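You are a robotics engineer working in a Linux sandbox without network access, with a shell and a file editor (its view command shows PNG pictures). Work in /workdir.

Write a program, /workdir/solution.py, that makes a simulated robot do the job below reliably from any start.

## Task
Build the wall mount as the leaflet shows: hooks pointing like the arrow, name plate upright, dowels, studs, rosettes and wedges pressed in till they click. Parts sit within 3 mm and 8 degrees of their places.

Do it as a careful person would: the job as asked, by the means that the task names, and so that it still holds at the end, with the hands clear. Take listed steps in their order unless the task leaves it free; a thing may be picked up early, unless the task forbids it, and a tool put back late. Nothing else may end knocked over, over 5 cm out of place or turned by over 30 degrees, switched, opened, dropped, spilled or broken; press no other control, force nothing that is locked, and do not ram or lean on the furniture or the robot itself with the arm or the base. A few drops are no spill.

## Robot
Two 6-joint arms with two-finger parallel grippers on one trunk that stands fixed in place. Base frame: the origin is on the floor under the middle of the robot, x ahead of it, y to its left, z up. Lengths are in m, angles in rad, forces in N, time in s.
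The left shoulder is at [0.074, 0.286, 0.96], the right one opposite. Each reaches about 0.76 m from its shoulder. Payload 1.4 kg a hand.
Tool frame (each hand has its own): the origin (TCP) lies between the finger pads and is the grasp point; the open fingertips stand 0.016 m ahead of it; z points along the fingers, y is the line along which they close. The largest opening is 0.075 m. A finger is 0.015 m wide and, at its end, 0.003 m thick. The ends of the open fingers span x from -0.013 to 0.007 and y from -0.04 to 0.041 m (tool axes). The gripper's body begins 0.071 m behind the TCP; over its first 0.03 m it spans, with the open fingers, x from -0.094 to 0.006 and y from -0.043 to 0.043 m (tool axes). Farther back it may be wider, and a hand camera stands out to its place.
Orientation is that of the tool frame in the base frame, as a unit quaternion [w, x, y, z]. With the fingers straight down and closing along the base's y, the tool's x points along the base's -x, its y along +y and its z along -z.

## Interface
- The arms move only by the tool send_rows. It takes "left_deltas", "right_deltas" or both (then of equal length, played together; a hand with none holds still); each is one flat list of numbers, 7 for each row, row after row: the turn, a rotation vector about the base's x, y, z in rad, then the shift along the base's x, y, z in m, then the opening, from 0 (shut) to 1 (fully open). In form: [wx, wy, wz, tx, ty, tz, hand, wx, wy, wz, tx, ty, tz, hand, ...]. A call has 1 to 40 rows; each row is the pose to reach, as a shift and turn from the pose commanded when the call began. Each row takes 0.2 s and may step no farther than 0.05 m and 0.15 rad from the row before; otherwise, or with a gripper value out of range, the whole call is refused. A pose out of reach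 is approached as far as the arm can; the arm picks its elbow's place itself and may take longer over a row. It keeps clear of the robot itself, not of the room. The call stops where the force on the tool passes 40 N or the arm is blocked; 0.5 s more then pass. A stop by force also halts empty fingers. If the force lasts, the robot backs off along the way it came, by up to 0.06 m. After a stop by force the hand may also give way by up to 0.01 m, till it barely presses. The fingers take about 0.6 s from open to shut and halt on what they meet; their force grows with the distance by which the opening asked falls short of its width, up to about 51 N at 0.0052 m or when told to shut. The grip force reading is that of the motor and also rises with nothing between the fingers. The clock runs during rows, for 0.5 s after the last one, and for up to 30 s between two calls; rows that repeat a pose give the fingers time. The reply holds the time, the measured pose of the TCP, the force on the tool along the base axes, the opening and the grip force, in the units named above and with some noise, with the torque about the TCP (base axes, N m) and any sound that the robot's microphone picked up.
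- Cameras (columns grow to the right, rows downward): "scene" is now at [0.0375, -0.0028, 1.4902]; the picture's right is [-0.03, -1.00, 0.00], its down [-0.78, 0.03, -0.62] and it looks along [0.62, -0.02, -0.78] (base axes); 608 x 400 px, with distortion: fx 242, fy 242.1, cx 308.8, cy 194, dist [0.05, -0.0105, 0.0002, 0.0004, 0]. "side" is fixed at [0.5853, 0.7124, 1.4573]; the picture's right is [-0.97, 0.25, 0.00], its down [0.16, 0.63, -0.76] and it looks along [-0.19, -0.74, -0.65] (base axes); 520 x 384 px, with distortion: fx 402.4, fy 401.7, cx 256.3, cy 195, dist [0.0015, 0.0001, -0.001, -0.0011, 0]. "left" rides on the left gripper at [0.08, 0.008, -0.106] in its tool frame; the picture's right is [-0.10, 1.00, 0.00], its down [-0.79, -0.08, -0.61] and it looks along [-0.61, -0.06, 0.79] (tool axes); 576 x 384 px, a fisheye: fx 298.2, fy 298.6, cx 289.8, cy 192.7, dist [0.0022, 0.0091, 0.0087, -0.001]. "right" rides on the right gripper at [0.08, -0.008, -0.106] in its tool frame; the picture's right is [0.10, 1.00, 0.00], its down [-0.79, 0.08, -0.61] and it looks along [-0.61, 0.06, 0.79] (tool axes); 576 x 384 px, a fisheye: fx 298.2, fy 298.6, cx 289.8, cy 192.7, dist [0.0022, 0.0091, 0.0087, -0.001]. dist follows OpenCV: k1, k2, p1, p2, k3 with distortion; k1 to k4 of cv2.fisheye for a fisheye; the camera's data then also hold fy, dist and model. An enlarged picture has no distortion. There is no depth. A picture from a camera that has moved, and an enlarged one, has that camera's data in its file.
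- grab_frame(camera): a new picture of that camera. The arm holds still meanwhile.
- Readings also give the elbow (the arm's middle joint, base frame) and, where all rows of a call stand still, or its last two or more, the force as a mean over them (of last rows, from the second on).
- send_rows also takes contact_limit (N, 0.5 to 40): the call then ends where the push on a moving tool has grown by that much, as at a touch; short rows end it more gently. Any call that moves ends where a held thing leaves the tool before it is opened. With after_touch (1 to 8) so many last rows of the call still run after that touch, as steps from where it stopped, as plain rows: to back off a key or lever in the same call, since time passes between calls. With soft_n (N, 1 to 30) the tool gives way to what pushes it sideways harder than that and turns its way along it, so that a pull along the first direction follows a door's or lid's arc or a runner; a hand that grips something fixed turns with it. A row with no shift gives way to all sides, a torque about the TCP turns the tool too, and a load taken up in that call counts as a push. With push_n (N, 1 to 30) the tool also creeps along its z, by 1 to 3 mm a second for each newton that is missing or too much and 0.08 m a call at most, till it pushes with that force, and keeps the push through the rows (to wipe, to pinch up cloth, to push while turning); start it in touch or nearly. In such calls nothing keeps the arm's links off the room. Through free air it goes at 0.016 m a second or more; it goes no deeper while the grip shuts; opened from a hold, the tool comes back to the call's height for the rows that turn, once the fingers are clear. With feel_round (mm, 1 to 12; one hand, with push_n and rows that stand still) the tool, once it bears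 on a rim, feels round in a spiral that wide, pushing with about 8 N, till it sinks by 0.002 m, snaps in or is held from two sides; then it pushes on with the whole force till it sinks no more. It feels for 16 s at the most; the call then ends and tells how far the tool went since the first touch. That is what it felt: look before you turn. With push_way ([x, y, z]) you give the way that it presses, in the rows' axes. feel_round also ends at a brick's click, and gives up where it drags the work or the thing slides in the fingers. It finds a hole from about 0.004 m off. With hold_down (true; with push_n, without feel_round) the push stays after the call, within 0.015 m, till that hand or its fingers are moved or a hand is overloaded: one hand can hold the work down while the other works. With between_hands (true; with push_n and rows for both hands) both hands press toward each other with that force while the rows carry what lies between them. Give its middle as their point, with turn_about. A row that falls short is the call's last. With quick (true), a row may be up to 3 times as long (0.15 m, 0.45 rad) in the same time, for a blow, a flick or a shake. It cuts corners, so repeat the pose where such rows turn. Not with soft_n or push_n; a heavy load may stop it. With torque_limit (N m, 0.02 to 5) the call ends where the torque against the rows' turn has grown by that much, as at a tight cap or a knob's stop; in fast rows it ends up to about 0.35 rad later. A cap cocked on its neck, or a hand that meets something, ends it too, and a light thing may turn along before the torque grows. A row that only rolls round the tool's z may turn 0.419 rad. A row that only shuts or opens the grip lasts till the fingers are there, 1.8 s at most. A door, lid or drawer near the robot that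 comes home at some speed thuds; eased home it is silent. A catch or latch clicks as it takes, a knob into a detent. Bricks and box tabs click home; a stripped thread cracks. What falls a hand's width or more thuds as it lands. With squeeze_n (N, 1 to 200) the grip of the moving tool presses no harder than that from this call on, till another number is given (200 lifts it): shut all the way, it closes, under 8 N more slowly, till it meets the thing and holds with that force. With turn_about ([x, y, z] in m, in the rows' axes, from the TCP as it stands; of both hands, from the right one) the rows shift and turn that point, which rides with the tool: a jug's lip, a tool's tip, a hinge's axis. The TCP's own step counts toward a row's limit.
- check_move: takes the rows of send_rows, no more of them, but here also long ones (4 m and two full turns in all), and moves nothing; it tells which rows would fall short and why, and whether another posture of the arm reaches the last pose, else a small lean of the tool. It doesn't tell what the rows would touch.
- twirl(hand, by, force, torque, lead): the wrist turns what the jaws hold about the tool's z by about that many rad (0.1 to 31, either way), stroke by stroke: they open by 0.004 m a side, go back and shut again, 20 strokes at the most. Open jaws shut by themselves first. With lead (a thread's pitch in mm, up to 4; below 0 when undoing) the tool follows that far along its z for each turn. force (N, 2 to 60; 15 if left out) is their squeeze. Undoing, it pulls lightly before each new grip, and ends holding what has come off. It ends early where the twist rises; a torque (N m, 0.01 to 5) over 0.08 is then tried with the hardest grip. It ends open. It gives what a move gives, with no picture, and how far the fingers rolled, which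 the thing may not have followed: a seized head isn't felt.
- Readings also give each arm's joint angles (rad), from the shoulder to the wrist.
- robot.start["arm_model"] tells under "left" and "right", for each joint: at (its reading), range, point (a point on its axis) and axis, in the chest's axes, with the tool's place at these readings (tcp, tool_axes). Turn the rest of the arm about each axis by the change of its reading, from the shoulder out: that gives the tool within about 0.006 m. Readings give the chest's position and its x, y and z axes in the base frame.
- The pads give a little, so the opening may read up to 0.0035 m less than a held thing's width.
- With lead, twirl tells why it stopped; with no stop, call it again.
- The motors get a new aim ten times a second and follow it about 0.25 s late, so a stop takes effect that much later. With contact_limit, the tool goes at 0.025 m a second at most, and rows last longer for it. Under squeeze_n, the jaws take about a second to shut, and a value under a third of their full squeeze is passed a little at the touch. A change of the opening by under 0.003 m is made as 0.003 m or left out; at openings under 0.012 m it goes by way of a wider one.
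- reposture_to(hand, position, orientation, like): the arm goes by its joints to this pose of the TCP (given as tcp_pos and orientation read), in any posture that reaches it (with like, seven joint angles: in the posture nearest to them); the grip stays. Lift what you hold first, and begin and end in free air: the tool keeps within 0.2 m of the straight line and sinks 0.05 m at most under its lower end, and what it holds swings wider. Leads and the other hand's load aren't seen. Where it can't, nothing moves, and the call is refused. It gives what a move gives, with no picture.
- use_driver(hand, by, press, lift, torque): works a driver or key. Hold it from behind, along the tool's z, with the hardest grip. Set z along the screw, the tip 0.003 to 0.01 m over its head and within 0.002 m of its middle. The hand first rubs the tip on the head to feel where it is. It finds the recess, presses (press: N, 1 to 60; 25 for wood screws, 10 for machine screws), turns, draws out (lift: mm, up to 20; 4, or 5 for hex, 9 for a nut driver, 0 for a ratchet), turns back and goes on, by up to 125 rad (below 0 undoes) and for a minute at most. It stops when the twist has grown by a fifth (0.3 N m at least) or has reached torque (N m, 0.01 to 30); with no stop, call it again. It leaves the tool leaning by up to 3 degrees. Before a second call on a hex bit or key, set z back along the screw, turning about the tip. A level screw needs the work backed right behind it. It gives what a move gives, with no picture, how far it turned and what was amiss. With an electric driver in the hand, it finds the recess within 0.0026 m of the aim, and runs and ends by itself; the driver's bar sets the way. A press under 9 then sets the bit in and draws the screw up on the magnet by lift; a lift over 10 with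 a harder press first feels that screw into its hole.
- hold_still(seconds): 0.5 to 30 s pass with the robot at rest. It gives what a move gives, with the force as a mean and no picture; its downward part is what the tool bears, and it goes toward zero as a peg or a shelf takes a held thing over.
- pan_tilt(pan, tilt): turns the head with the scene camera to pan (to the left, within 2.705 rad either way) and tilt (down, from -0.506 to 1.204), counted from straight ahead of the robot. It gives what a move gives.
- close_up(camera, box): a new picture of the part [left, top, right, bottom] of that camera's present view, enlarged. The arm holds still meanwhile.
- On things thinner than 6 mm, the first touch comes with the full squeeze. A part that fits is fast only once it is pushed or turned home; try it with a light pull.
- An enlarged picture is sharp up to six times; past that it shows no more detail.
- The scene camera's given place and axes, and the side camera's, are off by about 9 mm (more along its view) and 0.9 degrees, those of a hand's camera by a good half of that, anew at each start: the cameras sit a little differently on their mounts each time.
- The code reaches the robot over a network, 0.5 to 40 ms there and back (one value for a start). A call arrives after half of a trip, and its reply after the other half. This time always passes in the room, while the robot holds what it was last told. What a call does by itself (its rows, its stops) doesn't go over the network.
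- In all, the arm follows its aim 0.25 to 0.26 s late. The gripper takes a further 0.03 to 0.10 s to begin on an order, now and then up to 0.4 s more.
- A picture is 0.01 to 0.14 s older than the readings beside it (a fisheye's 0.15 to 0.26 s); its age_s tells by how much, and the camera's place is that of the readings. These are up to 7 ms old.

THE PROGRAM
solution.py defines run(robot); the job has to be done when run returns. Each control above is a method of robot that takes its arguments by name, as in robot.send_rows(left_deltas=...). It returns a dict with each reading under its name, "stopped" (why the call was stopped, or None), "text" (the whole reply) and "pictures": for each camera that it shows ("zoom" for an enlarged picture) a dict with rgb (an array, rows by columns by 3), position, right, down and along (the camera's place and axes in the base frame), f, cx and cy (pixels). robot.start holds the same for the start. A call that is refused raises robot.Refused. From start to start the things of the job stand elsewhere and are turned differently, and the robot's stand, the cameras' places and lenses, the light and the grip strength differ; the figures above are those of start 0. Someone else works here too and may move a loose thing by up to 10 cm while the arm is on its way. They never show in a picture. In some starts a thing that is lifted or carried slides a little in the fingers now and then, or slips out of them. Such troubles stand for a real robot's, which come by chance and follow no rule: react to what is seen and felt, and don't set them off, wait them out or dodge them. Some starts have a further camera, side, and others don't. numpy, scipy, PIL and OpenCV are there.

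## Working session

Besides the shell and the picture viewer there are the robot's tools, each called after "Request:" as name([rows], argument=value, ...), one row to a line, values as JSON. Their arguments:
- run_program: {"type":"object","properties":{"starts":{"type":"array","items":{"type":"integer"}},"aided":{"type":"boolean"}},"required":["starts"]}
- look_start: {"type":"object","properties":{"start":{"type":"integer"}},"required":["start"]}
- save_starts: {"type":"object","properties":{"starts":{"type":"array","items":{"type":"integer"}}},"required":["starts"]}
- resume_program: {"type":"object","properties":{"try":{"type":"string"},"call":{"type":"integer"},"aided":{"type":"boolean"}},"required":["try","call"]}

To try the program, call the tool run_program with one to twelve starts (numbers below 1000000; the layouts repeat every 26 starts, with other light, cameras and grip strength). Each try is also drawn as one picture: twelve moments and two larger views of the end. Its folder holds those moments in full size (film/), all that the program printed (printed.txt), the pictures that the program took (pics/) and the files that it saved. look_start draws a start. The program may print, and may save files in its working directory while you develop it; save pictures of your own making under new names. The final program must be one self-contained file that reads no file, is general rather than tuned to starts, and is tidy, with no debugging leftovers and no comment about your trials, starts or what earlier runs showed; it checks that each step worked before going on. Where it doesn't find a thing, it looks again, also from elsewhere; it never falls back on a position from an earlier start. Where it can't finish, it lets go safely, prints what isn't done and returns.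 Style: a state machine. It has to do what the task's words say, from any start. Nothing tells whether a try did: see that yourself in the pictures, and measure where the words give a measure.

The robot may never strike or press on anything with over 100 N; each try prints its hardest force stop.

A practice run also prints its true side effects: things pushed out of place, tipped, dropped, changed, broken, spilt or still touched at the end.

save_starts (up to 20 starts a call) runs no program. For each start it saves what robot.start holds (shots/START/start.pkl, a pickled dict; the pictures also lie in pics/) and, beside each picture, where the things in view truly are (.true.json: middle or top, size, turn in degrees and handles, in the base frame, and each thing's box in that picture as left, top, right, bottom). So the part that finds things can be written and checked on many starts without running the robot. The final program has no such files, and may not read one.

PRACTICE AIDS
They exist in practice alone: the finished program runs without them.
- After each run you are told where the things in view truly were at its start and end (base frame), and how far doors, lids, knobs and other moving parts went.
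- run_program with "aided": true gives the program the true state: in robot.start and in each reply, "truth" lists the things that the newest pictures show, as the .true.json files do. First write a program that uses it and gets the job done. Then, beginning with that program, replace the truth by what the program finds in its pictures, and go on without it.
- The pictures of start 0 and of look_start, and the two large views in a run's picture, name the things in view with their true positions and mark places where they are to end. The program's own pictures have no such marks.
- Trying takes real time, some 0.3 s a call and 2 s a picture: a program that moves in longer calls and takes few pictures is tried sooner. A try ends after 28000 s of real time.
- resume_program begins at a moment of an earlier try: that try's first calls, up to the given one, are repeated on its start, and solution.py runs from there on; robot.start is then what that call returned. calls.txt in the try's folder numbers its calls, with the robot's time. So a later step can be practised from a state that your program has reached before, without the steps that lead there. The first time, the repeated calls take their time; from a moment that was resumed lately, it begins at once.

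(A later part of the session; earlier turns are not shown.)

View /workdir/v/a.png

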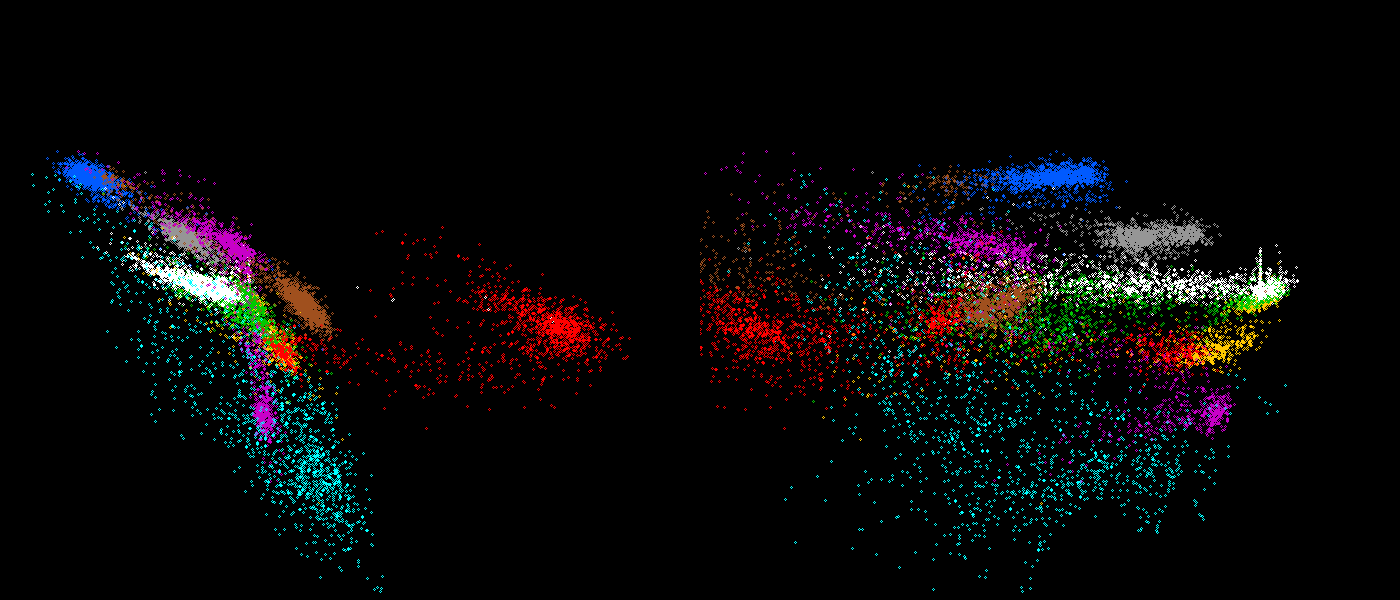

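```bash
cd /workdir && ls -la . src exp && wc -l src/*.py exp/*.py
```

```text
.:
total 124
drwxr-xr-x  9 agent agent  4096 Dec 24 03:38 .
drwxr-xr-x 22 root  root   4096 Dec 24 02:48 ..
-rw-r--r--  1 agent agent   494 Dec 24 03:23 build.py
drwxr-xr-x  2 agent agent  4096 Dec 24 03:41 exp
-rw-r--r--  1 agent agent  2386 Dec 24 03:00 kin.py
-rwxr-xr-x  1 agent agent   108 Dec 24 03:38 lg
-rw-r--r--  1 agent agent  1604 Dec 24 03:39 lib.py
-rw-r--r--  1 agent agent   692 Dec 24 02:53 mont.py
-rw-r--r--  1 agent agent  1258 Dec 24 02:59 ortho.py
drwxr-xr-x  2 agent agent  4096 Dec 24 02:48 pics
-rwxr-xr-x  1 agent agent   129 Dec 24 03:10 py
drwxr-xr-x 29 agent agent  4096 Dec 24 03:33 runs
drwxr-xr-x 22 agent agent  4096 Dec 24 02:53 shots
-rw-r--r--  1 agent agent 46066 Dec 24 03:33 solution.py
drwxr-xr-x  2 agent agent  4096 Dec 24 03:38 src
drwxr-xr-x  3 agent agent  4096 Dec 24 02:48 start0
-rw-r--r--  1 agent agent   662 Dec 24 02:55 truth.py
drwxr-xr-x  2 agent agent  4096 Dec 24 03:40 v

exp:
total 84
drwxr-xr-x 2 agent agent 4096 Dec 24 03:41 .
drwxr-xr-x 9 agent agent 4096 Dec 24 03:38 ..
-rw-r--r-- 1 agent agent  368 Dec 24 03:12 armfit.py
-rw-r--r-- 1 agent agent 2067 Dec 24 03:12 armfit2.py
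-rw-r--r-- 1 agent agent 4100 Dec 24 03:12 ba.py
-rw-r--r-- 1 agent agent 2105 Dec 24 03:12 ba2.py
-rw-r--r-- 1 agent agent 1864 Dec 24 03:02 base.py
-rw-r--r-- 1 agent agent 1886 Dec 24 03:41 col.py
-rw-r--r-- 1 agent agent 3552 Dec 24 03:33 common.py
-rw-r--r-- 1 agent agent 1282 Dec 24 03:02 e1.py
-rw-r--r-- 1 agent agent 1737 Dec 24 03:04 e2.py
-rw-r--r-- 1 agent agent 2236 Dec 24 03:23 e3.py
-rw-r--r-- 1 agent agent 1168 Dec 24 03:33 e4.py
-rw-r--r-- 1 agent agent 3368 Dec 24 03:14 fing.py
-rw-r--r-- 1 agent agent 1665 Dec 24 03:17 fing2.py
-rw-r--r-- 1 agent agent 3665 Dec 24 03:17 fing3.py
-rw-r--r-- 1 agent agent 3328 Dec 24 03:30 meas.py
-rwxr-xr-x 1 agent agent   92 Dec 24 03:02 mk.sh
-rw-r--r-- 1 agent agent 1593 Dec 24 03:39 mos.py
-rw-r--r-- 1 agent agent 1296 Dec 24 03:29 rect.py

src:
total 68
drwxr-xr-x 2 agent agent  4096 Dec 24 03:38 .
drwxr-xr-x 9 agent agent  4096 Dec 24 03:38 ..
-rw-r--r-- 1 agent agent   369 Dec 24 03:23 00_head.py
-rw-r--r-- 1 agent agent  1288 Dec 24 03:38 05_dev.py
-rw-r--r-- 1 agent agent  2159 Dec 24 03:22 10_poses.py
-rw-r--r-- 1 agent agent  7605 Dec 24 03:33 20_shapes.py
-rw-r--r-- 1 agent agent 10729 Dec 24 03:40 30_views.py
-rw-r--r-- 1 agent agent  3076 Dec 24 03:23 40_tray.py
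-rw-r--r-- 1 agent agent  2421 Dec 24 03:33 42_parts.py
-rw-r--r-- 1 agent agent  3136 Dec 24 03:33 45_gripper.py
-rw-r--r-- 1 agent agent  5763 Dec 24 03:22 50_arms.py
-rw-r--r-- 1 agent agent  6558 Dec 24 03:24 60_rig.py
   15 src/00_head.py
   15 src/05_dev.py
   69 src/10_poses.py
  145 src/20_shapes.py
  206 src/30_views.py
   60 src/40_tray.py
   58 src/42_parts.py
   65 src/45_gripper.py
  112 src/50_arms.py
  129 src/60_rig.py
    7 exp/armfit.py
   35 exp/armfit2.py
   61 exp/ba.py
   37 exp/ba2.py
   29 exp/base.py
   27 exp/col.py
   58 exp/common.py
   20 exp/e1.py
   29 exp/e2.py
   28 exp/e3.py
   17 exp/e4.py
   57 exp/fing.py
   28 exp/fing2.py
   60 exp/fing3.py
   55 exp/meas.py
   24 exp/mos.py
   19 exp/rect.py
 1465 total
```

```bash
cd /workdir && cat src/00_head.py src/05_dev.py src/10_poses.py src/20_shapes.py
```

```text
"""Builds the wall mount of the leaflet with two arms."""
import functools
import itertools
from collections import namedtuple

import cv2
import numpy as np
from scipy.optimize import least_squares
from scipy.spatial import ConvexHull, cKDTree
from scipy.spatial.transform import Rotation

MM = 0.001
DEG = np.pi / 180
EX, EY, EZ = np.eye(3)
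HANDS = ("left", "right")
import pickle, time, os  # dev
np.set_printoptions(precision=3, suppress=True, linewidth=220)  # dev
LOG = [None]  # dev
def log(*a):  # dev
    if LOG[0] is None: LOG[0] = open("log.txt", "w", buffering=1) if "runs" in os.getcwd() else __import__("sys").stdout  # dev
    print(*[round(float(v), 3) if isinstance(v, (float, np.floating)) else v for v in a], file=LOG[0])  # dev
def short(d): return "[%s | %s]" % (" ".join("%.1f" % v for v in d[:3] * 1000), " ".join("%.1f" % v for v in d[3:] / DEG))  # dev
CALLS = [0]  # dev
def trace(control, arguments, rig):  # dev
    CALLS[0] += 1; r = rig.reply  # dev
    if control in ("grab_frame", "close_up"): return log("  #%d" % CALLS[0], control, arguments["camera"])  # dev
    extra = [l for l in r["text"].split("\n") if not l.startswith(("left", "right", "chest", "head", "clock", "truth"))]  # dev
    for a in rig.arms:  # dev
        rows = arguments.get(a.hand + "_deltas")  # dev
        if rows: log("  #%d t%.0f" % (CALLS[0], r["clock"]), a.hand, len(rows) // 7, {k: (np.round(v, 2).tolist()) for k, v in arguments.items() if "deltas" not in k} or "", "at", (a.pose_at(a.q)[:3, 3] * 1000).round(1), "F", r[a.hand + "_wrist_force"], "gap %.1f/%.0f" % (a.gap * 1000, r[a.hand + "_grip_force"]), *[e[:420] for e in extra])  # dev
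# ---------------------------------------------------------------- poses

def unit(v):
    v = np.asarray(v, float)
    return v / np.maximum(np.linalg.norm(v, axis=-1, keepdims=True), 1e-12)


def rotation(vector):
    vector = np.asarray(vector, float)
    return cv2.Rodrigues(vector)[0] if vector.ndim == 1 else Rotation.from_rotvec(vector).as_matrix()


def pose(position=(0, 0, 0), R=np.eye(3)):
    T = np.zeros(np.broadcast_shapes(np.shape(position)[:-1], R.shape[:-2]) + (4, 4))
    T[..., :3, :3], T[..., :3, 3], T[..., 3, 3] = R, position, 1
    return T


def flat_pose(x, y, z, yaw=0.0):
    return pose((x, y, z), rotation(EZ * yaw))


def tool_pose(position, yaw=0.0, tilt=0.0):
    """Fingers down with the camera on the robot's side, then leaning forward by tilt and turned by yaw."""
    return pose(position, rotation(EZ * yaw) @ rotation(-EY * tilt) @ np.diag([-1.0, 1, -1]))


def inverse(T):
    back = T[..., :3, :3].swapaxes(-1, -2)
    return pose(-(back @ T[..., :3, 3:])[..., 0], back)


def apply(T, points):
    return np.asarray(points) @ T[..., :3, :3].swapaxes(-1, -2) + (T[:3, 3] if T.ndim == 2 else T[..., None, :3, 3])


def shifted(T, by):
    return pose(T[..., :3, 3] + by, T[..., :3, :3])


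def nudged(T, step, pivot=None):
    """T after a shift step[:3] and a turn step[3:] about the pivot (its own origin if left out)."""
    R = rotation(step[3:])
    pivot = T[:3, 3] if pivot is None else pivot
    return pose(pivot + R @ (T[:3, 3] - pivot) + step[:3], R @ T[:3, :3])


def difference(A, B):
    """The shift and turn that lead from pose B to pose A."""
    turn = Rotation.from_matrix(A[..., :3, :3] @ B[..., :3, :3].swapaxes(-1, -2)).as_rotvec()
    return np.concatenate([A[..., :3, 3] - B[..., :3, 3], turn], -1)


def apart(A, B):
    """The distance and the angle between two poses."""
    step = difference(A, B)
    return np.linalg.norm(step[..., :3], axis=-1), np.linalg.norm(step[..., 3:], axis=-1)


def between(A, B, share):
    return nudged(A, difference(B, A) * share)


def yaw_of(T):
    return np.arctan2(T[1, 0], T[0, 0])


def wrapped(angle):
    return (angle + np.pi) % (2 * np.pi) - np.pi
# ---------------------------------------------------------------- shapes

class Solid:
    """A convex piece, for lines of sight and for collisions."""

    def __init__(self, corners):
        hull = ConvexHull(corners)
        self.corners = np.asarray(corners)[hull.vertices]
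        self.planes = np.unique(hull.equations.round(6), axis=0)
        self.centre = (self.corners.min(0) + self.corners.max(0)) / 2
        self.radius = np.linalg.norm(self.corners - self.centre, axis=1).max()

    def hides(self, eye, points, grow):
        """Which of the points lie behind this piece, seen from the eye."""
        rays = points - eye
        share = np.clip(rays @ (self.centre - eye) / (rays * rays).sum(1), 0, 1)
        near = np.linalg.norm(eye + share[:, None] * rays - self.centre, axis=1) < self.radius + 2 * max(grow, 0)
        hidden = np.zeros(len(points), bool)
        if near.any():
            outside = self.planes[:, :3] @ eye + self.planes[:, 3] - grow
            rate = rays[near] @ self.planes[:, :3].T
            cut = -outside / np.where(np.abs(rate) < 1e-12, 1e-12, rate)
            enter = np.where(rate < 0, cut, 0).max(1, initial=0)
            leave = np.where(rate >= 0, cut, 1).min(1, initial=1)
            hidden[near] = enter < leave
        return hidden


class Shape:
    """A rigid thing: convex pieces, sample points on its edges, and rings of its turned surfaces.

    An edge sample holds its place, its direction, the normals of the two faces that meet there,
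    whether it shows only as a contour, and whether the first face is known to be the brighter.
    """

    def __init__(self, spacing):
        self.spacing = spacing
        self.solids = []
        self.edges = np.zeros((0, 14))
        self.rings = np.zeros((0, 4))

    def corners(self):
        return np.vstack([solid.corners for solid in self.solids])

    def middle(self):
        return (self.corners.min(0) + self.corners.max(0)) / 2

    def add_edge(self, a, b, first, second, smooth=False, bright=0):
        count = max(1, round(np.linalg.norm(b - a) / self.spacing + 0.01))
        points = a + (np.arange(count)[:, None] + 0.5) / count * (b - a)
        rest = np.r_[unit(b - a), first, second, smooth, bright]
        self.edges = np.vstack([self.edges, np.c_[points, np.tile(rest, (count, 1))]])

    def add_circle(self, centre, radius, first, second, bright=0, T=np.eye(4)):
        """A circular edge; the faces' normals are given as (radial, axial)."""
        count = max(12, round(2 * np.pi * radius / self.spacing))
        angle = np.arange(count) * 2 * np.pi / count
        radial = np.c_[np.cos(angle), np.sin(angle), np.zeros(count)]
        ways = [np.cross(EZ, radial), radial * first[0] + EZ * first[1], radial * second[0] + EZ * second[1]]
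        self.edges = np.vstack([self.edges, np.column_stack(
            [apply(T, centre + radial * radius), *[w @ T[:3, :3].T for w in ways],
             np.zeros(count), np.full(count, bright)])])

    def add_hole(self, x, y, z, diameter):
        self.add_circle(np.array([x, y, z]), diameter / 2, (0, 1), (-1, 0), bright=1)

    def add_rim(self, corners, z, bright=1):
        """The border of a recess or a mark in a top face; corners run anticlockwise."""
        corners = np.c_[corners, np.full(len(corners), z)]
        for a, b in zip(corners, np.roll(corners, -1, 0)):
            self.add_edge(a, b, EZ, np.cross(EZ, unit(b - a)), bright=bright)

    def add_prism(self, corners, low, high, T=np.eye(4), pieces=None, top_only=False, bright=0):
        """An anticlockwise polygon raised from low to high; pieces lists its convex parts' corners."""
        corners = np.asarray(corners, float)
        top, foot = (apply(T, np.c_[corners, np.full(len(corners), z)]) for z in (high, low))
        up = T[:3, 2]
        sides = np.cross(unit(np.roll(top, -1, 0) - top), up)
        for i, side in enumerate(sides):
            j = (i + 1) % len(corners)
            self.add_edge(top[i], top[j], up, side, bright=bright)
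            if not top_only:
                self.add_edge(foot[i], foot[j], -up, side)
                self.add_edge(foot[j], top[j], side, sides[j], smooth=side @ sides[j] > 0.8)
        for piece in [range(len(corners))] if pieces is None else pieces:
            self.solids.append(Solid(np.vstack([top[list(piece)], foot[list(piece)]])))

    def add_frame(self, outer, inner, height):
        """Four walls between two rectangles."""
        self.add_prism(outer, 0, height, pieces=[], top_only=True, bright=1)
        self.add_rim(inner, height)
        for i in range(4):
            wall = (outer[i - 1], outer[i], inner[i], inner[i - 1])
            self.solids.append(Solid([(x, y, z) for x, y in wall for z in (0, height)]))

    def add_turned(self, profile):
        """A convex turned piece about z; the profile is (radius, z) from the foot up."""
        profile = np.asarray(profile, float)
        steps = np.diff(profile, axis=0)
        normals = np.vstack([(0, -1), unit(np.c_[steps[:, 1], -steps[:, 0]]), (0, 1)])
        for (radius, z), below, above in zip(profile, normals, normals[1:]):
            if below @ above < 0.9:
                self.add_circle(EZ * z, radius, above, below)
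        for start, step, normal in zip(profile, steps, normals[1:]):
            count = max(1, round(np.linalg.norm(step) / self.spacing))
            places = start + (np.arange(count)[:, None] + 0.5) / count * step
            self.rings = np.vstack([self.rings, np.c_[places, np.tile(normal, (count, 1))]])
        angle = np.arange(16) * np.pi / 8
        self.solids.append(Solid([(r * np.cos(a), r * np.sin(a), z) for r, z in profile for a in angle]))

    def hides(self, eye, points, grow):
        hidden = np.zeros(len(points), bool)
        for solid in self.solids:
            hidden |= solid.hides(eye, points, grow)
        return hidden

    def seen_from(self, eye):
        """The edges and contours that face the eye: places, outward directions, contour flags, brightness hints."""
        points, along, first, second = (self.edges[:, k:k + 3] for k in (0, 3, 6, 9))
        rays = unit(eye - points)
        a, b = (first * rays).sum(1), (second * rays).sum(1)
        contour = a * b < 0
        shown = contour | ((self.edges[:, 12] == 0) & (a > 0) & (b > 0))
        out = unit(np.cross(along, rays))
        away = np.where((contour & (self.edges[:, 13] == 0))[:, None], first + second, second - first * 1e-3)
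        away = np.where(self.edges[:, 13:] != 0, second - (second * rays).sum(1, keepdims=True) * rays, away)
        out *= np.where((out * away).sum(1) < 0, -1, 1)[:, None]
        found = [np.c_[points, out, contour, self.edges[:, 13]][shown]]
        radius, z, radial, axial = self.rings.T
        cosine = (radial * radius + axial * (z - eye[2])) / (radial * np.hypot(eye[0], eye[1]) + 1e-12)
        has = np.abs(cosine) < 1
        for side in (-1, 1):
            angle = np.arctan2(eye[1], eye[0]) + side * np.arccos(cosine[has])
            way = np.c_[np.cos(angle), np.sin(angle), np.zeros(len(angle))]
            found.append(np.c_[way * radius[has, None] + EZ * z[has, None],
                               way * radial[has, None] + EZ * axial[has, None],
                               np.ones(len(angle)), np.zeros(len(angle))])
        found = np.vstack(found)
        return found[~self.hides(eye, found[:, :3], -0.15 * MM)]


def rectangle(x, y, length, width):
    return np.array([(-1, -1), (1, -1), (1, 1), (-1, 1)]) * (length / 2, width / 2) + (x, y)
```

```bash
cd /workdir && cat src/30_views.py src/40_tray.py src/42_parts.py
```

```text
# ---------------------------------------------------------------- pictures

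Outline = namedtuple("Outline", "points out contour bright")
LINEAR = (np.arange(256, dtype=np.float32) / 255) ** 2.2


class View:
    """A picture with its lens; self.pose is the camera's pose in whichever frame the caller works in."""

    def __init__(self, picture):
        self.rgb = picture["rgb"]
        self.size = np.array(self.rgb.shape[1::-1])
        self.focal = np.array([picture["f"], picture.get("fy", picture["f"])])
        self.middle = np.array([picture["cx"], picture["cy"]]) - 0.5
        self.fisheye = picture.get("model") == "fisheye"
        self.bend = np.asarray(picture.get("dist", np.zeros(5)), float)
        axes = np.column_stack([picture[k] for k in ("right", "down", "along")])
        self.told = pose(picture["position"], Rotation.from_matrix(axes).as_matrix())
        self.pose = self.told.copy()
        self.blurs = {}

    @property
    def eye(self):
        return self.pose[:3, 3]

    def project(self, points, camera=None):
        camera = self.pose if camera is None else camera
        v = (np.asarray(points) - camera[:3, 3]) @ camera[:3, :3]
        k = self.bend
        if self.fisheye:
            off = np.maximum(np.hypot(v[..., 0], v[..., 1]), 1e-12)
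            angle = np.minimum(np.arctan2(off, v[..., 2]), 1.5)
            s = angle * angle
            flat = v[..., :2] * (angle * (1 + s * (k[0] + s * (k[1] + s * (k[2] + s * k[3])))) / off)[..., None]
        else:
            flat = v[..., :2] / np.maximum(v[..., 2:], 1e-4)
            if k.any():
                s = np.minimum((flat * flat).sum(-1, keepdims=True), 3)
                flat = flat * (1 + s * (k[0] + s * k[1]))
        return flat * self.focal + self.middle

    def scale_at(self, point):
        """Pixels to the metre at a point's distance."""
        ray = point - self.eye
        return self.focal[0] / (np.linalg.norm(ray) if self.fisheye else ray @ self.pose[:3, 2])

    def holds(self, pixels, border=3):
        return ((pixels > border) & (pixels < self.size - 1 - border)).all(-1)

    def blurred(self, sigma):
        """The picture in linear light, smoothed."""
        if sigma not in self.blurs:
            self.blurs[sigma] = cv2.GaussianBlur(LINEAR[self.rgb], (0, 0), sigma)
        return self.blurs[sigma]


def sample(image, pixels):
    """The image at the given pixel places, interpolated."""
    flat = np.asarray(pixels, np.float32).reshape(-1, 2)
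    padded = np.vstack([flat, np.zeros((-len(flat) % 256 + 256, 2), np.float32)]).reshape(-1, 256, 2)
    values = cv2.remap(image, padded, None, cv2.INTER_LINEAR, borderMode=cv2.BORDER_REPLICATE)
    return values.reshape((-1,) + image.shape[2:])[:len(flat)].reshape(np.shape(pixels)[:-1] + image.shape[2:])


def painted(view, shape, T, canvas=None, value=1):
    """A picture that holds the value wherever the shape covers the view."""
    canvas = np.zeros(view.rgb.shape[:2], np.uint8) if canvas is None else canvas
    for solid in shape.solids:
        pixels = np.clip(view.project(apply(T, solid.corners)), -5000, 5000)
        cv2.fillConvexPoly(canvas, cv2.convexHull((pixels * 8).round().astype(np.int32)), value, shift=3)
    return canvas


def mosaic(views, xs, ys, grain=0.6 * MM):
    """Joins views that share one eye into a view straight down, over these ranges of the plane z = 0."""
    eye = views[0].eye
    x, y = np.meshgrid(np.arange(xs[1], xs[0], -grain), np.arange(ys[1], ys[0], -grain), indexing="ij")
    spots = np.stack([x, y, np.zeros_like(x)], -1)[::8, ::8]
    rgb, depth = np.zeros((len(spots) * 8 - 8, spots.shape[1] * 8 - 8, 3), np.uint8), 0
    grid = np.stack(np.meshgrid(np.arange(rgb.shape[1]), np.arange(rgb.shape[0])), -1).astype(np.float32) / 8
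    for view in views:
        pixels = cv2.remap(view.project(spots).astype(np.float32), grid, None, cv2.INTER_LINEAR)
        inside = np.minimum(pixels, view.size - 1 - pixels).min(-1) * view.focal[0] ** 3
        piece = cv2.remap(view.rgb, pixels, None, cv2.INTER_CUBIC)
        shared = (np.minimum(inside, depth) > 0)[::6, ::6]
        gain = np.median(rgb[::6, ::6][shared] / (piece[::6, ::6][shared] + 0.5), axis=0) if shared.any() else 1
        rgb[inside > depth] = np.minimum(piece[inside > depth] * gain, 255)
        depth = np.maximum(depth, inside)
    return View({"rgb": rgb, "f": eye[2] / grain, "cx": (ys[1] - eye[1]) / grain + 0.5,
                 "cy": (xs[1] - eye[0]) / grain + 0.5, "position": eye, "right": -EY, "down": -EX, "along": -EZ})


def outline(view, shape, T, others=(), grow=0.5 * MM):
    """The edges of a shape at pose T that the view shows past the other (shape, pose) pairs."""
    seen = shape.seen_from(apply(inverse(T), view.eye))
    points, out = apply(T, seen[:, :3]), seen[:, 3:6] @ T[:3, :3].T
    keep = view.holds(view.project(points))
    for other, place in others:
        back = inverse(place)
        keep[keep] = ~other.hides(apply(back, view.eye), apply(back, points[keep]), grow)
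    return Outline(points[keep], out[keep], seen[keep, 6] > 0, seen[keep, 7])


class EdgeMatch:
    """For each point of an outline, the steps in the picture that lie across it within some pixels."""

    def __init__(self, view, line, reach):
        self.view, self.line, self.reach = view, line, reach
        self.pixels = view.project(line.points)
        rays = unit(line.points - view.eye)
        along = unit(view.project(line.points + np.cross(rays, line.out) * 1e-4) - self.pixels)
        across = np.c_[-along[:, 1], along[:, 0]]
        outward = view.project(line.points + line.out * 1e-4) - self.pixels
        self.across = across * np.where((across * outward).sum(1) < 0, -1, 1)[:, None]
        stride = max(1, round(reach / 8))
        count = int(np.ceil(reach / stride)) + 2
        offsets = np.arange(-count, count + 1) * stride
        places = (self.pixels[:, None, None] + self.across[:, None, None] * offsets[:, None, None]
                  + along[:, None, None] * np.array([-1.0, 0, 1])[:, None] * stride)
        colours = sample(view.blurred(0.6 * stride), places).mean(2)
        slope = colours[:, 2:] - colours[:, :-2]
        size = np.linalg.norm(slope, axis=2)
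        before, here, after = size[:, :-2], size[:, 1:-1], size[:, 2:]
        peak = (here > before) & (here >= after)
        peak &= line.bright[:, None] * slope[:, 1:-1, :2].sum(2) <= 0
        self.places = offsets[2:-2] + stride * np.where(
            peak, 0.5 * (before - after) / np.minimum(before - 2 * here + after, -1e-6), 0)
        contrast = here / (np.linalg.norm(colours[:, 2:-2], axis=2) + 0.02)
        self.strength = np.where(peak, contrast ** 2 / (contrast ** 2 + 0.15 ** 2), 0)

    def offsets(self, pixels):
        return ((pixels - self.pixels) * self.across).sum(1)

    def nearest(self, offsets, spread):
        """The best step for each point that now lies at these offsets, and how much it counts."""
        weight = self.strength / (1 + ((self.places - offsets[:, None]) / (spread * self.reach)) ** 2) ** 2
        rows, best = np.arange(len(weight)), weight.argmax(1)
        return self.places[rows, best], weight[rows, best]


def fit_edges(matches, locate, prior, spreads, start=None):
    """Finds the parameters for which locate(match, parameters) puts the outlines on their steps.

    prior holds the parameters' standard deviations; spreads are the tolerances of the rounds, as shares of
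    the reach. Returns the parameters, their information and each point's support.
    """
    x = np.zeros(len(prior)) if start is None else start.copy()
    base = [m.offsets(locate(m, x)) for m in matches]
    slopes = np.vstack([np.column_stack([(m.offsets(locate(m, x + step)) - b) / step.sum()
                                         for step in np.diag(prior * 0.01)]) for m, b in zip(matches, base)])
    reaches = np.concatenate([np.full(len(m.pixels), m.reach) for m in matches])
    for spread in spreads:
        offsets = [m.offsets(locate(m, x)) for m in matches]
        aims, weights = map(np.concatenate, zip(*[m.nearest(o, spread) for m, o in zip(matches, offsets)]))
        trust = weights / (spread * reaches) ** 2
        information = slopes.T @ (slopes * trust[:, None])
        pull = slopes.T @ (trust * (aims - np.concatenate(offsets)))
        x = x + np.linalg.solve(information + np.diag(prior ** -2.0), pull - x / prior ** 2)
    return x, information, weights


def locate_camera(views, shape, others=(), reaches=(8, 3), shift=0.02, turn=0.1):
    """Corrects the common pose of some views by a shape that stands at the origin."""
    start = views[0].pose
    prior = np.repeat([shift, turn], 3)
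    x = np.zeros(6)
    for reach in reaches:
        matches = [EdgeMatch(v, outline(v, shape, np.eye(4), others, 1.5 * MM), reach) for v in views]
        x, information, weights = fit_edges(
            matches, lambda m, step: m.view.project(m.line.points, nudged(start, step)), prior,
            np.geomspace(0.8, max(0.9 / reach, 0.25), 6), x)
        for view in views:
            view.pose = nudged(start, x)
    return information, weights


def fit_pose(views, shape, T, freedom, others=(), reaches=(4 * MM, 1.5 * MM)):
    """Moves a shape onto its edges in the views. The rows of freedom are the shifts and turns that it is likely to need.

    Returns the pose and the edges' support.
    """
    x, weights = np.zeros(len(freedom)), np.zeros(1)
    pivot = apply(T, shape.middle)
    for reach in reaches:
        now = nudged(T, x @ freedom, pivot)
        pixels = [max(2.0, reach * view.scale_at(pivot)) for view in views]
        matches = [EdgeMatch(v, outline(v, shape, now, others), p) for v, p in zip(views, pixels)]
        if sum(len(m.pixels) for m in matches) < 8:
            return T, np.zeros(1)
        back = inverse(now)
        x, _, weights = fit_edges(
            matches, lambda m, step: m.view.project(apply(nudged(T, step @ freedom, pivot) @ back, m.line.points)),
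            np.ones(len(x)), np.geomspace(0.8, 0.35, 5), x)
    return nudged(T, x @ freedom, pivot), weights


def search(score, spread, rounds=8, count=150):
    """The parameters with the best score, by drawing samples and narrowing in on the best of them."""
    random = np.random.default_rng(0)
    mean, covariance = np.zeros(len(spread)), np.diag(spread ** 2)
    for _ in range(rounds):
        tries = random.multivariate_normal(mean, covariance, count, method="cholesky")
        scores = np.array([score(x) - 0.01 * ((x / spread) ** 2).sum() for x in tries])
        best = tries[np.argsort(-scores)[:count // 8]]
        mean, covariance = best.mean(0), 0.7 * np.cov(best.T) + 0.15 * covariance
    return mean, score(mean)
# ---------------------------------------------------------------- the tray
# The work frame lies on the mat under the middle of the board, with x along the arrow.

TABLE = -11 * MM
BOARD = 19 * MM
MAT = (-0.2, 0.12, 0.42)
DOWEL_HOLES = [(x, y) for x in (0.079, -0.079) for y in (0.075, -0.075)]
STUD_HOLES = [(0, 0.031), (0, -0.031)]
ROSETTE_HOLES = [(0, 0.135), (0, -0.135)]
HOOK_FRAMES = [(x, y) for x in (0.015, -0.115) for y in (0.315, 0.38)]
DOWEL_RACK = [(-0.145 + 0.07 * k, -0.312) for k in range(4)]
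WEDGE_RACK = [(-0.145 + 0.07 * k, -0.378) for k in range(4)]
STUD_HOLDERS = [(-0.158, 0.09), (-0.158, -0.09)]
ROSETTE_HOLDERS = [(-0.158, 0.155), (-0.158, -0.155)]


def make_tray():
    tray = Shape(4 * MM)

    def block(x, y, length, width, height, T=np.eye(4)):
        tray.add_prism(rectangle(x, y, length * MM, width * MM), 0, height * MM, T, top_only=True, bright=1)

    corners = np.array([(-95, -150), (0, -190), (95, -150), (95, 150), (0, 190), (-95, 150)]) * MM
    tray.add_prism(corners, 0, BOARD, top_only=True, bright=1)
    tray.add_rim(np.array([(52, -22.7), (84.6, 0), (52, 22.7)]) * MM, BOARD)
    tray.add_prism(rectangle((MAT[0] + MAT[1]) / 2, 0, MAT[1] - MAT[0], 2 * MAT[2]), TABLE, 0, top_only=True)
    for a, b in zip(corners, np.roll(corners, -1, 0)):
        edge = flat_pose(*(a + b) / 2, 0, np.arctan2(*(b - a)[::-1]))
        block(0, -5.7 * MM, 79.2 if a[0] == b[0] else 35, 9.2, 7.6, edge)
    for places, diameter in ((DOWEL_HOLES + ROSETTE_HOLES, 12.65), (STUD_HOLES, 6.6)):
        for x, y in places:
            tray.add_hole(x, y, BOARD, diameter * MM)
    for places, side, height, diameter in ((ROSETTE_HOLDERS, 35.6, 13, 14.1), (STUD_HOLDERS, 23.6, 20, 8)):
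        for x, y in places:
            block(x, y, side, side, height)
            tray.add_hole(x, y, height * MM, diameter * MM)
    for x, y in HOOK_FRAMES:
        tray.add_frame(rectangle(x, y, 41.6 * MM, 36.6 * MM), rectangle(x, y, 26.4 * MM, 21.5 * MM), 12 * MM)
    block(-0.04, DOWEL_RACK[0][1], 239.7, 29.7, 14)
    block(-0.04, WEDGE_RACK[0][1], 234.6, 35.3, 14)
    for x, y in DOWEL_RACK:
        tray.add_hole(x, y, 14 * MM, 13.85 * MM)
    return tray


TRAY = make_tray()


def tray_likeness(view, others=()):
    """A function that tells for a camera pose how well wood and mat lie where the picture has them."""
    spots = np.stack(np.meshgrid(np.arange(MAT[0] + 0.005, MAT[1], 0.008),
                                 np.arange(0.005 - MAT[2], MAT[2], 0.008), [0.5 * MM]), -1).reshape(-1, 3)
    spots = spots[view.holds(view.project(spots), 15)]
    for shape, T in others:
        spots = spots[~shape.hides(apply(inverse(T), view.eye), apply(inverse(T), spots), 6 * MM)]
    wood = TRAY.hides(view.eye, spots, 0)
    weights = np.where(wood, 1 / max(wood.sum(), 1), -1 / max((~wood).sum(), 1))
    red, _, blue = np.moveaxis(view.blurred(1.5) ** (1 / 2.2), 2, 0)
    warmth = cv2.GaussianBlur(np.tanh(((red - blue) / (red + blue + 0.08) + 0.12) * 8), (0, 0), 2)
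    return lambda camera: sample(warmth, view.project(spots, camera)) @ weights
# ---------------------------------------------------------------- the parts
# A part's origin is the middle of its foot; its axes are the work frame's once it is fitted.

def turned_shape(*profiles):
    shape = Shape(1.5 * MM)
    for profile in profiles:
        shape.add_turned(np.array(profile) * MM)
    return shape


def hook_shape():
    shape = Shape(3 * MM)
    profile = [(-12, 0), (12, 0), (12, 49.3), (17.5, 55), (23.8, 55.4), (26.7, 57.3), (28, 60.5), (27.6, 64.3),
               (25.7, 67.8), (21.9, 69.8), (-4.7, 70), (-9.1, 68.4), (-11.4, 65.9), (-12, 62.4)]
    shape.add_prism(np.array(profile) * MM, -9.5 * MM, 9.5 * MM, pose(R=rotation(EX * np.pi / 2)),
                    pieces=[(0, 1, 2, 13), (2, 3, 9, 10, 11, 12, 13), range(3, 10)])
    return shape


def wedge_shape():
    shape = Shape(2 * MM)
    foot, waist, top = (np.c_[rectangle(0, 0, thick, wide), np.full(4, z)] * MM
                        for thick, wide, z in ((4.2, 15.2, 0), (7, 18, 9.5), (7, 18, 36)))
    for low, high in ((foot, waist), (waist, top)):
        sides = unit(np.cross(np.roll(low, -1, 0) - low, high - low))
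        for i in range(4):
            shape.add_edge(low[i], high[i], sides[i - 1], sides[i])
            if low is foot:
                shape.add_edge(low[i - 1], low[i], -EZ, sides[i - 1])
            else:
                shape.add_edge(high[i - 1], high[i], EZ, sides[i - 1])
    shape.solids.append(Solid(np.vstack([foot, waist, top])))
    return shape


def batten_shape():
    shape = Shape(3 * MM)
    shape.add_prism(rectangle(0, 0, 0.186, 0.04), 0, 14 * MM)
    for side in (-1, 1):
        shape.add_hole(side * 0.079, 0, 14 * MM, 13.4 * MM)
        shape.add_rim(rectangle(side * 0.041, 0, 32.8 * MM, 20.3 * MM), 14 * MM, bright=0)
    return shape


def plate_shape():
    shape = Shape(2 * MM)
    shape.add_prism(rectangle(0, 0, 0.032, 0.086), 0, 9 * MM)
    shape.add_rim(rectangle(0, 0, 24.8 * MM, 45 * MM), 9 * MM, bright=-1)
    for x, y in STUD_HOLES:
        shape.add_hole(x, y, 9 * MM, 7.4 * MM)
    return shape


SHAPES = {
    "dowel": turned_shape([(4.7, 0), (6, 1.5), (6, 32.5), (4.7, 34)]),
    "stud": turned_shape([(2, 0), (3, 1.4), (3, 18)], [(7, 18), (7, 26.8), (4, 30)]),
    "rosette": turned_shape([(4.7, 0), (6, 1.5), (6, 11)], [(14, 11), (14, 20), (10, 24)]),
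    "hook": hook_shape(), "wedge": wedge_shape(), "batten": batten_shape(), "plate": plate_shape()}
```

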